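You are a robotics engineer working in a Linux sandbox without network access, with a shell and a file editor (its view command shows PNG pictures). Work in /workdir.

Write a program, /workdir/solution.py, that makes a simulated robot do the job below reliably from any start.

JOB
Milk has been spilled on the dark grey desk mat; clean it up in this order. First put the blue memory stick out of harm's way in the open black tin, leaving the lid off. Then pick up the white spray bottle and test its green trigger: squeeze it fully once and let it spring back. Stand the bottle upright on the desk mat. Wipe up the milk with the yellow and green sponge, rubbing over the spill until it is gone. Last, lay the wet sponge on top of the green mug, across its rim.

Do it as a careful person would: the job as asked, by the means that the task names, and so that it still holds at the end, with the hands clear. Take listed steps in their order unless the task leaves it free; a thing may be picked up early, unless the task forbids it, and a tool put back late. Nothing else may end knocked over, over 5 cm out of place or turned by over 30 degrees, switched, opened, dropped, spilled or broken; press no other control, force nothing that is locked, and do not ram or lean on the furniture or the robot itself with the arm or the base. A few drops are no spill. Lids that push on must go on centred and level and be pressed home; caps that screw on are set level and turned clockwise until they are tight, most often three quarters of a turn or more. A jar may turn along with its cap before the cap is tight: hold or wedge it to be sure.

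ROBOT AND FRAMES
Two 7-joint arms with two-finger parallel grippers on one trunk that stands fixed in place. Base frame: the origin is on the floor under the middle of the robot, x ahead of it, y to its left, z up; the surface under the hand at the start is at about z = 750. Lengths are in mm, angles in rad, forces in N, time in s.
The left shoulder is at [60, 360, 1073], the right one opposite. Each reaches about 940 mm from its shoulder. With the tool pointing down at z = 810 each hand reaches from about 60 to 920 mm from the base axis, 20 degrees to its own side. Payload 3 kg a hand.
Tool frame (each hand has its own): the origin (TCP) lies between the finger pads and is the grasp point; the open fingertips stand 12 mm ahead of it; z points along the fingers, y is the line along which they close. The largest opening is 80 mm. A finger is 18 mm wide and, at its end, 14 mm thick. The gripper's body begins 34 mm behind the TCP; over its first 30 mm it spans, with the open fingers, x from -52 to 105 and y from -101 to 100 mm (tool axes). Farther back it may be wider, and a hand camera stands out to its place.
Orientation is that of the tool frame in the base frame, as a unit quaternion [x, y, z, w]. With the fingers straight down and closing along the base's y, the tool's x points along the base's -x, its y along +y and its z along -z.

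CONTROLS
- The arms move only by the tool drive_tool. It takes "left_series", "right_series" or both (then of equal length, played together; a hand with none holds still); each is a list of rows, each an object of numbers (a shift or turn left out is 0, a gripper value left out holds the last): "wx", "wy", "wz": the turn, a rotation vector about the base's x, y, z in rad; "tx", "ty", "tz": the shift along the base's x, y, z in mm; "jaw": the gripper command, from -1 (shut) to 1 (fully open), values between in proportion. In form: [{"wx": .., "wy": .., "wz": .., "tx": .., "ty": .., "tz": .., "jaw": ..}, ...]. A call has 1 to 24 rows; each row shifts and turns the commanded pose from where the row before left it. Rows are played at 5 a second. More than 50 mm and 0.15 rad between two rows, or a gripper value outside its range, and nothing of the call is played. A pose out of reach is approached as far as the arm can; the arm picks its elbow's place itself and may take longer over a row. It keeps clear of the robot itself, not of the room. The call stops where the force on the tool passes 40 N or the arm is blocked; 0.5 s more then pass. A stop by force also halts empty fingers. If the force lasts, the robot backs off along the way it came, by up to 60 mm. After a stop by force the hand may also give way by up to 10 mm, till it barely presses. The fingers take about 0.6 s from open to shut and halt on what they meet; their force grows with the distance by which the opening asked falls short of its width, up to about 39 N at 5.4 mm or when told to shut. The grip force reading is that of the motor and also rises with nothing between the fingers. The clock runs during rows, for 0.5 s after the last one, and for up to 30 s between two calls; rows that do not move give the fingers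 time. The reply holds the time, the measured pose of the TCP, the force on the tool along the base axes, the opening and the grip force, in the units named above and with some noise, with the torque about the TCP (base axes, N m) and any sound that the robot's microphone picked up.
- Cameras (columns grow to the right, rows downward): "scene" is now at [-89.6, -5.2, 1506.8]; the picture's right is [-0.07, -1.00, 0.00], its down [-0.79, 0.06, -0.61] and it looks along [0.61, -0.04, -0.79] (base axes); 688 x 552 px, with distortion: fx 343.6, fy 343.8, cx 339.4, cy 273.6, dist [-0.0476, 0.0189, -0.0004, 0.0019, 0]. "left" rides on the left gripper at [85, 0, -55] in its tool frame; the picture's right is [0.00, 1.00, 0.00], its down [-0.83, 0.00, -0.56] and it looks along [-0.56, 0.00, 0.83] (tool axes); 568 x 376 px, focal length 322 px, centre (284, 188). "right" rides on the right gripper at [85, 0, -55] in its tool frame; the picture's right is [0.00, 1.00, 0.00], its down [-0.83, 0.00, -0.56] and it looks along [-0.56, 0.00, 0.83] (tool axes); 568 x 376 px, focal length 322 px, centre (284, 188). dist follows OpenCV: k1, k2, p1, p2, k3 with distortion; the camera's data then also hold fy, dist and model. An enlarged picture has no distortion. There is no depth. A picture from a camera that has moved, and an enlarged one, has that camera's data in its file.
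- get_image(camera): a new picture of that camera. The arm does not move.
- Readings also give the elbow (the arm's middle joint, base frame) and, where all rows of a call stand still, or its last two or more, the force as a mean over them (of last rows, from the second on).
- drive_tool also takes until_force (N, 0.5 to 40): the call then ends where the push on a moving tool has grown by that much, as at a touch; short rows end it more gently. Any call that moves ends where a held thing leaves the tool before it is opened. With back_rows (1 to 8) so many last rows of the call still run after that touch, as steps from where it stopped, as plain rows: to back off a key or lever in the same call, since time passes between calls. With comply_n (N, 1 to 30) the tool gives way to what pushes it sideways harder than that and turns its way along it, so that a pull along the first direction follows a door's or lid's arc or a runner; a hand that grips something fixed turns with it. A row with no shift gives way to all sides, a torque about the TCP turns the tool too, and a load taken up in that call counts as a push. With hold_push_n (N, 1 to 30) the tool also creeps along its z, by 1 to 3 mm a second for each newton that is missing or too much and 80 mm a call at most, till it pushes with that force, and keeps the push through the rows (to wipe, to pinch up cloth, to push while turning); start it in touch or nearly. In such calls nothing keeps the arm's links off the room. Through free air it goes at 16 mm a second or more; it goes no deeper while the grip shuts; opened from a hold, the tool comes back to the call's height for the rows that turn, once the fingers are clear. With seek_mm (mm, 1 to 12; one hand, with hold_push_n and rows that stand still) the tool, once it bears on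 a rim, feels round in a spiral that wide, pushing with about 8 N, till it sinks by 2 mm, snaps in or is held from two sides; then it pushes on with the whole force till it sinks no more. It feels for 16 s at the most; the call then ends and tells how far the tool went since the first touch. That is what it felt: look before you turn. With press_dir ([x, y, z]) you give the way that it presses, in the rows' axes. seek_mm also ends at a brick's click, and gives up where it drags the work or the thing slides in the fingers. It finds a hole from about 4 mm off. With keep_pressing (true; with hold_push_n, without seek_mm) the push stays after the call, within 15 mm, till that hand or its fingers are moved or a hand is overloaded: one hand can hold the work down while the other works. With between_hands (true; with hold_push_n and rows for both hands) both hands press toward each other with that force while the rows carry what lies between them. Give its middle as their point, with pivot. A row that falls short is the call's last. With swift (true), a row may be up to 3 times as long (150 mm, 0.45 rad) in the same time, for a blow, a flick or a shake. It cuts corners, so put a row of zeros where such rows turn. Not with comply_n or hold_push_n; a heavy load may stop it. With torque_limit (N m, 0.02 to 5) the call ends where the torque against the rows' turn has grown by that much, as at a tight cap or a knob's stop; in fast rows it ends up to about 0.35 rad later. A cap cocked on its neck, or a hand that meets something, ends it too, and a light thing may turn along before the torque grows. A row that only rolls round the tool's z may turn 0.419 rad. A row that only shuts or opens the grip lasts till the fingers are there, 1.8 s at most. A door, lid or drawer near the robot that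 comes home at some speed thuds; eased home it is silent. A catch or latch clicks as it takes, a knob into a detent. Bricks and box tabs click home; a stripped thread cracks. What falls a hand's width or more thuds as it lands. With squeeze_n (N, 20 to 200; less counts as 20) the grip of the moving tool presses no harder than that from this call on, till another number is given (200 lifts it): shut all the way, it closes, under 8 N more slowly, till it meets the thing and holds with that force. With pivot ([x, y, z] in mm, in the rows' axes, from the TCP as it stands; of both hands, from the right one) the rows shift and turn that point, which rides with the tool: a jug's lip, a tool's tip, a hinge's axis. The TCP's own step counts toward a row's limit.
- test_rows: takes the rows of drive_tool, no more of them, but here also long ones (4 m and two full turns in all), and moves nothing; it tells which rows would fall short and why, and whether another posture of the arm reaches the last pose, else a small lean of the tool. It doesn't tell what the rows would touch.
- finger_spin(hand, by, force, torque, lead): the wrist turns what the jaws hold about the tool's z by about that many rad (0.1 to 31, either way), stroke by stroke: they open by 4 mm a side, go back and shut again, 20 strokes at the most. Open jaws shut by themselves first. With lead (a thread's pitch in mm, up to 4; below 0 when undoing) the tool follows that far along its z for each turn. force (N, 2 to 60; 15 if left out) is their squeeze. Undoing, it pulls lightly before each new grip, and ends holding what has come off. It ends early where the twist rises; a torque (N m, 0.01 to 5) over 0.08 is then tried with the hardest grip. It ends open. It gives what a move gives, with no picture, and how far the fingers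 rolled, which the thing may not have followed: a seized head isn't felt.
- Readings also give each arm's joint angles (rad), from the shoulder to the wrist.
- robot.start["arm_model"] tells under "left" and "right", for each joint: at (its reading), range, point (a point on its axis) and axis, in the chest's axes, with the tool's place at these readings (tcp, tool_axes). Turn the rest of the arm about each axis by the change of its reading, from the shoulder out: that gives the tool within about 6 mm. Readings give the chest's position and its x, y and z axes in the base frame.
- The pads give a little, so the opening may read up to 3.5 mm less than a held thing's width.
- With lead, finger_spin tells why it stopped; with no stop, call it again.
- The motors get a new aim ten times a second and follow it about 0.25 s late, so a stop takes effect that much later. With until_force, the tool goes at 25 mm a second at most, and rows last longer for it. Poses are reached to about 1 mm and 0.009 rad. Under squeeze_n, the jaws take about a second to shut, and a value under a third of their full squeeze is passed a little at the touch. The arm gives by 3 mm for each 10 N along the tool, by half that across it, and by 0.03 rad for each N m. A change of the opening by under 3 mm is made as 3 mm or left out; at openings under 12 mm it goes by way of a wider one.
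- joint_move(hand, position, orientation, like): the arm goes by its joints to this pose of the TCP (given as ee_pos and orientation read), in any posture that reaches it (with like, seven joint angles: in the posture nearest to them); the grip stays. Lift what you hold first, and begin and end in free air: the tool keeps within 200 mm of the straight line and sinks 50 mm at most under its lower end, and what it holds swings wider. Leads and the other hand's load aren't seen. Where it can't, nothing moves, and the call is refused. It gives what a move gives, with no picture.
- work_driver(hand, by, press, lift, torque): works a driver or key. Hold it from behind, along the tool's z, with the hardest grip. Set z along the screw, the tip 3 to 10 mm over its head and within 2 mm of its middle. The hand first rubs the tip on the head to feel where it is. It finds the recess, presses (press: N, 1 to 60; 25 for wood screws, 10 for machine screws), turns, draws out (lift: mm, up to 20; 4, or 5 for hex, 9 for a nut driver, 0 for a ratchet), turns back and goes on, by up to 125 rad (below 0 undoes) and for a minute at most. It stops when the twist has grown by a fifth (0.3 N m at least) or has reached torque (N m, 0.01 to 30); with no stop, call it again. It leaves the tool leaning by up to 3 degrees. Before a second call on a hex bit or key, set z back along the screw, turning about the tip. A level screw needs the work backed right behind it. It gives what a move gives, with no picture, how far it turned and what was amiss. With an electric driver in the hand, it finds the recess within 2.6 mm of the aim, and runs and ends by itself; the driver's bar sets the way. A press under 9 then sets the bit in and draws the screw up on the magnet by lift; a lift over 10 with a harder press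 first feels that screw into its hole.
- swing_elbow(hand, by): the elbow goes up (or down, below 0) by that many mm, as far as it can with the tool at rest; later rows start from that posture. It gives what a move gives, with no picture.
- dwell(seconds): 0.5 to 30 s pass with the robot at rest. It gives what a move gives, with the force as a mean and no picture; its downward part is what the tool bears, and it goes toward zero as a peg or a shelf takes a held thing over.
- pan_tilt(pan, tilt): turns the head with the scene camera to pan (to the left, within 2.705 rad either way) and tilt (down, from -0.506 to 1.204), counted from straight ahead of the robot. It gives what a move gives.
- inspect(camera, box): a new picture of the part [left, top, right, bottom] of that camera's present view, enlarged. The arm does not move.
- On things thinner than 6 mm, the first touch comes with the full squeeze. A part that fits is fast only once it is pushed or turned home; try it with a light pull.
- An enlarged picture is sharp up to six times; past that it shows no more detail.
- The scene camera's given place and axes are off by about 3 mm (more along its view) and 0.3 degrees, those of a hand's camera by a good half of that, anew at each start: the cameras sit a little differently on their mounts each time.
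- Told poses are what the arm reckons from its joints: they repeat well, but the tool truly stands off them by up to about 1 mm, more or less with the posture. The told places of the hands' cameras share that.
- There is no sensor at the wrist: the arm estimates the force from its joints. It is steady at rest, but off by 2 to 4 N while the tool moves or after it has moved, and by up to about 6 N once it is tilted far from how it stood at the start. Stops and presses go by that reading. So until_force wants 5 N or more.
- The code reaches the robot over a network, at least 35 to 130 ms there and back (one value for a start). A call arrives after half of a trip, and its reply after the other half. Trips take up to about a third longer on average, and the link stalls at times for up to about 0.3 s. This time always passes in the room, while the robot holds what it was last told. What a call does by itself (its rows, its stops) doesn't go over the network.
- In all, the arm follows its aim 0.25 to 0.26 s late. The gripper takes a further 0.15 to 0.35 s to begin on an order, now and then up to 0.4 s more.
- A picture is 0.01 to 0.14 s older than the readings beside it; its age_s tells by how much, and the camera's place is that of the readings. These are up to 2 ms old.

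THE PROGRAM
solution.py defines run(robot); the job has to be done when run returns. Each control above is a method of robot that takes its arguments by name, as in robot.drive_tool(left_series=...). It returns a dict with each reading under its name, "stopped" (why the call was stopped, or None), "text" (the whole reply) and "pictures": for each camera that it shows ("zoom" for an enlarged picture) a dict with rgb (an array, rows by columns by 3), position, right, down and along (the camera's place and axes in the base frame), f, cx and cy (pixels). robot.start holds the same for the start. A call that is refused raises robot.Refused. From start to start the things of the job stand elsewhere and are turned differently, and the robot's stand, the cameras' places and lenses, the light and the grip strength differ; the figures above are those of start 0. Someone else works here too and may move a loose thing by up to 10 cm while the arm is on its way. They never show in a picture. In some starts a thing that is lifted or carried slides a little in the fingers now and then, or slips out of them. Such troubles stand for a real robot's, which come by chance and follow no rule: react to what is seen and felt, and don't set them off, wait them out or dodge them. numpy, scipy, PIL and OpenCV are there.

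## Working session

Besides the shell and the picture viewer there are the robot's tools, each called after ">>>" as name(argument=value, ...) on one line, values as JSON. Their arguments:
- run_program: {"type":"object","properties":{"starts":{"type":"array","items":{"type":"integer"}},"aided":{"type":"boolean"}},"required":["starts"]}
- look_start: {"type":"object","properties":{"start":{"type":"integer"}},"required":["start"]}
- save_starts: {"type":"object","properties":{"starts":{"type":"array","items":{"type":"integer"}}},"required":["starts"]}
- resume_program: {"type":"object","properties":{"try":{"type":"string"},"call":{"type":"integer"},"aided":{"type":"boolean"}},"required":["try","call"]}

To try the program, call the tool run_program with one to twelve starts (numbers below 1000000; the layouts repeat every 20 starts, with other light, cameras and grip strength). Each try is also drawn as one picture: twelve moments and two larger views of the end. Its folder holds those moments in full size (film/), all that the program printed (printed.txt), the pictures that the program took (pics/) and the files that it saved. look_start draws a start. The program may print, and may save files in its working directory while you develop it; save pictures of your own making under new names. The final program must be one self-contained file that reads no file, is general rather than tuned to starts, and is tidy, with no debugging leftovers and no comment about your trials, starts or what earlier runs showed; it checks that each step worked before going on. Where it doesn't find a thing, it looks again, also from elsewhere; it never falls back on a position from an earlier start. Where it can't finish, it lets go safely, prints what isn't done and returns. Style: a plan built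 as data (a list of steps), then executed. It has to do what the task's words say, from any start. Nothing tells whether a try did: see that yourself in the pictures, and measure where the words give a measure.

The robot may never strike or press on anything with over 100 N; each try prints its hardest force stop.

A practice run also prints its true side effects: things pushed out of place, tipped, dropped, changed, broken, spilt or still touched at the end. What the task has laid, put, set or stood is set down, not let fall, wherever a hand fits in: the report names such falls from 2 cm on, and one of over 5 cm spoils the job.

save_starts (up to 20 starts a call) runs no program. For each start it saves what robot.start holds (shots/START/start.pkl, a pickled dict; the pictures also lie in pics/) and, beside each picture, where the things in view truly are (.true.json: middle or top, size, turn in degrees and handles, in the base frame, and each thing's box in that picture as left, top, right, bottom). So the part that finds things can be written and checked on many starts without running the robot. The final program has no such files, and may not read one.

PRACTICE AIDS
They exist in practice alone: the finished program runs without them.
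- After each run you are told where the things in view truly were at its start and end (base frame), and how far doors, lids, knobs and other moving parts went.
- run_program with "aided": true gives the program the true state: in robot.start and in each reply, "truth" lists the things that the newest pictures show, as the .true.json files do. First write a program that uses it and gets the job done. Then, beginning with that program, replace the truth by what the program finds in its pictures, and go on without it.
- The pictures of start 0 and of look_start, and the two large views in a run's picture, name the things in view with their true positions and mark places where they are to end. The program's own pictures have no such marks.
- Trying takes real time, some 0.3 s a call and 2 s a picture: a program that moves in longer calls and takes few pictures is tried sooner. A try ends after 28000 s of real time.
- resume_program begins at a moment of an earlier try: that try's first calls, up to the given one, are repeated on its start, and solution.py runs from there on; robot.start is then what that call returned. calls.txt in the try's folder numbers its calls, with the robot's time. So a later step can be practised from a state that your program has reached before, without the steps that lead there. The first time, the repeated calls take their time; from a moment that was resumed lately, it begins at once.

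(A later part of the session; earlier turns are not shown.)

View /workdir/viz/a.png

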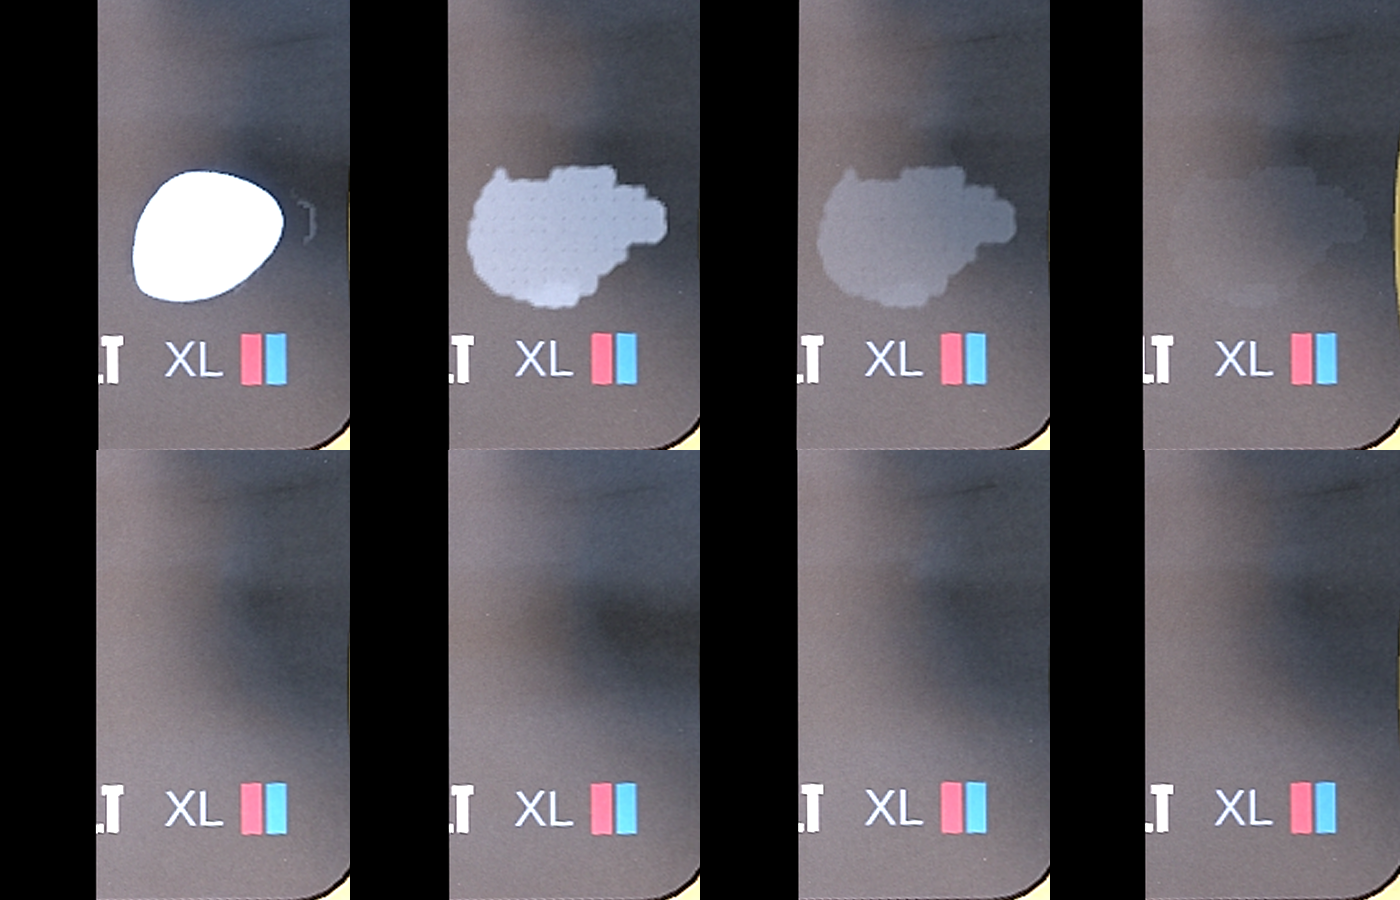

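```bash
cd /workdir && ls && cat arm.py && cat dev.py && cat geo.py && cat m.py
```

```text
__pycache__
arm.py
dev.py
geo.py
kin.py
m.py
mont.py
pics
runs
shots
solution.py
start0
t1.py
t2.py
t3.py
t4.py
t5.py
t6.py
tab.py
viz
import numpy as np
from scipy.spatial.transform import Rotation
SHOULDER = np.array([60.0, -360.0, 1073.0])
LINKS = [(0, 0, 0), (0, 0, -1), (0, 316, 1), (82.5, 0, 1), (-82.5, 384, -1), (0, 0, 1), (88, 0, 1)]
SENSE = np.array([1, 1, 1, -1, 1, -1, 1.0])
ZERO = np.array([0, 0, 0, 0, 0, np.pi, np.pi])
FLANGE_TO_TCP = 207.0
LOW = np.array([-2.862, -1.728, -2.862, 0.105, -2.862, -0.576, -3.648])
HIGH = np.array([2.862, 1.728, 2.862, 3.037, 2.862, 3.124, 2.077])
MIRROR = np.array([1.0, -1.0, 1.0, 1.0])

def link_frames(hand, q):
    angle = np.asarray(q, float) * SENSE + ZERO
    frame = np.eye(4); frame[:3, 3] = SHOULDER
    frames = []
    for i, (a, d, twist) in enumerate(LINKS):
        c, s = np.cos(angle[..., i]), np.sin(angle[..., i])
        flat = 1 - abs(twist)
        step = np.zeros(c.shape + (4, 4))
        step[..., 0, 0], step[..., 0, 1], step[..., 0, 3] = c, -s, a
        step[..., 1, 0], step[..., 1, 1], step[..., 1, 2], step[..., 1, 3] = s * flat, c * flat, -twist, -d * twist
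        step[..., 2, 0], step[..., 2, 1], step[..., 2, 2], step[..., 2, 3] = s * twist, c * twist, flat, d * flat
        step[..., 3, 3] = 1
        frame = frame @ step
        frames.append(frame)
    frame[..., :3, 3] += FLANGE_TO_TCP * frame[..., :3, 2]
    frames = np.stack(frames, -3)
    return frames * np.outer(MIRROR, MIRROR) if hand == 'left' else frames

# spheres (link, x, y, z, radius); link 6 is the tool frame
SPHERES = np.array(
    [(2, 0, 0, -80, 60), (2, 82, 52, 0, 60), (2, 82, 15, 0, 60), (2, 35, 30, -30, 58),
     (3, 0, 0, 15, 60), (3, 0, 0, 52, 60), (3, -82, 95, 0, 58), (3, -82, 60, 0, 58), (3, -40, 30, 30, 58),
     (4, 0, 0, -250, 56), (4, 0, 0, -215, 56), (4, 0, 35, -180, 50), (4, 0, 68, -150, 42),
     (4, 0, 85, 0, 50), (4, 0, 45, 0, 50),
     (5, 0, 0, 0, 50), (5, 45, 0, 5, 50), (5, 88, -15, 0, 48), (5, 88, 40, 0, 48),
     (6, 0, 0, -128, 47), (6, 0, -55, -122, 32), (6, 0, 55, -122, 32),
     (6, 85, 0, -57, 22), (6, 55, 0, -85, 18), (6, -36, 0, -52, 18), (6, 0, -88, -46, 14), (6, 0, 88, -46, 14)]
    + [(4, x, y, z, 29) for x in (-14, 14) for y, z in ((92, -118), (98, -85), (100, -50))]
    + [(6, 0, y, z, 31) for y in (-72, -36, 0, 36, 72) for z in (-64, -95)], float)

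def arm_spheres(hand, q, extra=()):
    table = np.vstack([SPHERES] + [np.r_[6, s] for s in extra])
    local = np.c_[table[:, 1:4], np.ones(len(table))]
    if hand == 'left':
        local[:len(SPHERES), 1] *= -1
    frames = link_frames(hand, q)[..., table[:, 0].astype(int), :3, :]
    return (frames @ local[:, :, None])[..., 0], table[:, 4]

def finger_spheres(opening):
    return [(0, side * (opening / 2 + out), z, r) for side in (-1, 1) for out, z, r in ((7, 1, 12), (15, -20, 13))]

def box(centre, size, yaw=0.0):
    return np.r_[centre, np.array(size, float) / 2, yaw]

def span(low, high):
    return box(np.add(low, high) / 2, np.subtract(high, low))

def gaps(hand, q, boxes, extra=()):
    centres, radii = arm_spheres(hand, q, extra)
    out = []
    for x, y, z, hx, hy, hz, yaw in boxes:
        dx, dy = centres[..., 0] - x, centres[..., 1] - y
        c, s = np.cos(yaw), np.sin(yaw)
        a, b, h = abs(c * dx + s * dy) - hx, abs(c * dy - s * dx) - hy, abs(centres[..., 2] - z) - hz
        outside = np.sqrt(np.maximum(a, 0) ** 2 + np.maximum(b, 0) ** 2 + np.maximum(h, 0) ** 2)
        out.append((outside + np.minimum(np.maximum(np.maximum(a, b), h), 0) - radii).min(-1))
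    return np.stack(out, -1)

def reach(hand, q, pos, rot, rounds=3, frozen=None):
    q = np.array(q, float)
    sense = SENSE * (-1 if hand == 'left' else 1)
    for i in range(rounds + 1):
        frames = link_frames(hand, q)
        tool = frames[..., 6, :3, :]
        twist = np.cross(tool[..., :3], rot, axis=-2).sum(-1) / 2 if np.ndim(rot) == tool.ndim else np.cross(tool[..., :3], np.broadcast_to(rot, tool[..., :3].shape), axis=-2).sum(-1) / 2
        error = np.concatenate([(pos - tool[..., 3]) / 300, twist], -1)
        if i == rounds:
            break
        axes = frames[..., :3, 2] * sense[:, None]
        if frozen is not None:
            axes[..., frozen, :] = 0
        jac = np.concatenate([np.cross(axes, tool[..., None, :, 3] - frames[..., :3, 3]) / 300, axes], -1)
        step = (jac @ np.linalg.solve(np.swapaxes(jac, -1, -2) @ jac + 1e-4 * np.eye(6), error[..., None]))[..., 0]
        q += step / np.maximum(1, abs(step).max(-1, keepdims=True) / 0.4)
    aligned = (tool[..., :3] * rot).sum((-1, -2)) > 2.9
    return q, aligned & (np.linalg.norm(error, axis=-1) < 0.005) & (q > LOW + 0.08).all(-1) & (q < HIGH - 0.08).all(-1)

def postures(hand, pos, rot, swivels=np.linspace(-1.5, 1.5, 13)):
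    """(N,3),(N,3,3) -> q (N,S,7), ok"""
    pos, rot = pos[:, None], rot[:, None]
    own = pos * (MIRROR[:3] if hand == 'left' else 1) - SHOULDER
    q = np.zeros((len(pos), len(swivels), 7)) + (0, 0.3, 0, 2.0, 0, 0.85, 0)
    q[..., 2] = swivels
    q[..., 0] = np.arctan2(own[..., 1], own[..., 0]) - 0.9 * swivels
    tool = link_frames(hand, q)[..., 6, :3, :3]
    roll = np.arctan2((tool[..., 1] * rot[..., 0]).sum(-1) - (tool[..., 0] * rot[..., 1]).sum(-1), (tool[..., 0] * rot[..., 0]).sum(-1) + (tool[..., 1] * rot[..., 1]).sum(-1))
    q[..., 6] = -roll if hand == 'left' else roll
    q, _ = reach(hand, q, pos, rot, 14, frozen=2)
    middle = (LOW[6] + HIGH[6]) / 2
    q[..., 6] = (q[..., 6] - middle + np.pi) % (2 * np.pi) + middle - np.pi
    return reach(hand, q, pos, rot, 0)
import numpy as np, pickle
from scipy.spatial.transform import Rotation as Rot
np.set_printoptions(precision=3,suppress=True,linewidth=160)
def unit(v):
    v=np.array(v,float); return v/np.linalg.norm(v)
def axes(z,x):
    z=unit(z); x=unit(np.array(x,float)-np.dot(x,z)*z); return np.column_stack([x,np.cross(z,x),z])
def down(yaw):
    return axes([0,0,-1],[np.cos(yaw),np.sin(yaw),0])
def proj(p,X):
    d=np.array(X,float)-p['position']
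    z=d@p['along']
    return np.stack([p['cx']+p['f']*(d@p['right'])/z, p['cy']+p['f']*(d@p['down'])/z],-1)
class B:
    def __init__(s,robot):
        s.r=robot; s.last=robot.start; s.n=0
    def call(s,name,**k):
        r=getattr(s.r,name)(**k)
        if 'clock' in r: s.last=r
        return r
    def pose(s,h):
        return np.array(s.last[h+'_ee_pos']),Rot.from_quat(s.last[h+'_orientation']).as_matrix()
    def show(s,h,tag=''):
        l=s.last
        print(tag,h,'t',l['clock'],l[h+'_ee_pos'],l[h+'_orientation'],'F',l[h+'_force'],'T',l[h+'_ft_torque'],'w',l[h+'_gripper_width'],l[h+'_grasp_force'],'q',l[h+'_joint angles'],'el',l[h+'_elbow'],l['stopped'])
    def move(s,h,p=None,R=None,step=40,rstep=0.12,jaw=None,**k):
        p0,R0=s.pose(h)
        d=np.zeros(3) if p is None else np.array(p,float)-p0
        w=np.zeros(3) if R is None else Rot.from_matrix(R@R0.T).as_rotvec()
        n=int(max(1,np.ceil(np.linalg.norm(d)/step),np.ceil(np.linalg.norm(w)/rstep)))
        row=dict(zip(('tx','ty','tz','wx','wy','wz'),map(float,np.r_[d,w]/n)))
        if jaw is not None: row['jaw']=jaw
        while n>0:
            r=s.call('drive_tool',**{h+'_series':[row]*min(n,24)},**k); n-=24
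            if r['stopped']: break
        s.show(h,'move')
        return r
    def jaw(s,h,w,n=1,**k):
        r=s.call('drive_tool',**{h+'_series':[{'jaw':w/40-1}]*n},**k); s.show(h,'jaw'); return r
    def truth(s):
        T={}
        for t in s.last['truth']: T.setdefault(t['name'],t)
        return T
    def pic(s,c):
        return s.call('get_image',camera=c)['pictures'][c]
    def zoom(s,c,box):
        return s.call('inspect',camera=c,box=[int(b) for b in box])['pictures']['zoom']
    def jm(s,h,q):
        from arm import link_frames
        T=link_frames(h,q)[6]
        r=s.call('joint_move',hand=h,position=T[:3,3].tolist(),orientation=Rot.from_matrix(T[:3,:3]).as_quat().tolist(),like=[float(x) for x in q]); s.show(h,'jm'); return r
    def tr(s,*names):
        T=s.truth()
        for n in names:
            t=T.get(n,{}); print('   truth',n,{k:v for k,v in t.items() if k in ('centre','yaw','tilt','now','corners','top_z','foot_top_z')})
import json,numpy as np,cv2
from dev import *
def load(f):
    p=json.load(open(f.replace('.png','')+'.json'))
    for k in ('position','right','down','along'): p[k]=np.array(p[k])
    p['rgb']=cv2.imread(f.replace('.png','')+'.png')[...,::-1].copy()
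    return p
def ray(p,u,v):
    return unit(p['along']+p['right']*(u-p['cx'])/p['f']+p['down']*(v-p['cy'])/p['f'])
def onz(p,u,v,z):
    d=ray(p,u,v); return p['position']+d*(z-p['position'][2])/d[2]
def tri(*obs):
    A=np.zeros((3,3));b=np.zeros(3)
    for p,u,v in obs:
        d=ray(p,u,v);M=np.eye(3)-np.outer(d,d);A+=M;b+=M@p['position']
    X=np.linalg.solve(A,b)
    return X,[np.round(proj(p,X)-(u,v),1) for p,u,v in obs]
def rect(p,o,ex,ey,w,h,s):
    """orthographic picture of the plane o+a*ex+b*ey, a in w, b in h; s px per mm; b upward"""
    a,b=np.meshgrid(np.arange(w[0],w[1],1/s),np.arange(h[1],h[0],-1/s))
    X=np.array(o)+a[...,None]*np.array(ex)+b[...,None]*np.array(ey)
    uv=proj(p,X).astype(np.float32)
    return cv2.remap(p['rgb'],uv[...,0],uv[...,1],cv2.INTER_CUBIC)
def grid(im,w,h,s,step):
    im=im.copy()
    for a in range(int(np.ceil(w[0]/step))*step,w[1],step):
        x=int((a-w[0])*s); o=im.copy(); cv2.line(o,(x,0),(x,im.shape[0]),(255,255,0),1); im=cv2.addWeighted(o,.35,im,.65,0); cv2.putText(im,str(a),(x+1,10),0,.35,(255,0,0),1)
    for b in range(int(np.ceil(h[0]/step))*step,h[1],step):
        y=int((h[1]-b)*s); o=im.copy(); cv2.line(o,(0,y),(im.shape[1],y),(255,255,0),1); im=cv2.addWeighted(o,.35,im,.65,0); cv2.putText(im,str(b),(1,y-1),0,.35,(255,0,0),1)
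    return im
def save(f,im): cv2.imwrite(f,im[...,::-1])
import sys,cv2,numpy as np
# usage: m.py out cols scale files...
out,cols,sc=sys.argv[1],int(sys.argv[2]),float(sys.argv[3])
ims=[cv2.imread(f) for f in sys.argv[4:]]
ims=[cv2.resize(i,None,fx=sc,fy=sc,interpolation=cv2.INTER_AREA if sc<1 else cv2.INTER_CUBIC) for i in ims]
for i,f in zip(ims,sys.argv[4:]):
    t='/'.join(f.split('/')[-3:]).replace('/pics','').replace('.png','')
    cv2.putText(i,t,(3,12),0,0.4,(0,255,255),1)
H=max(i.shape[0] for i in ims);W=max(i.shape[1] for i in ims)
rows=(len(ims)+cols-1)//cols
M=np.zeros((rows*H,cols*W,3),np.uint8)
for k,i in enumerate(ims):
    M[k//cols*H:k//cols*H+i.shape[0],k%cols*W:k%cols*W+i.shape[1]]=i
cv2.imwrite(out,M)
```

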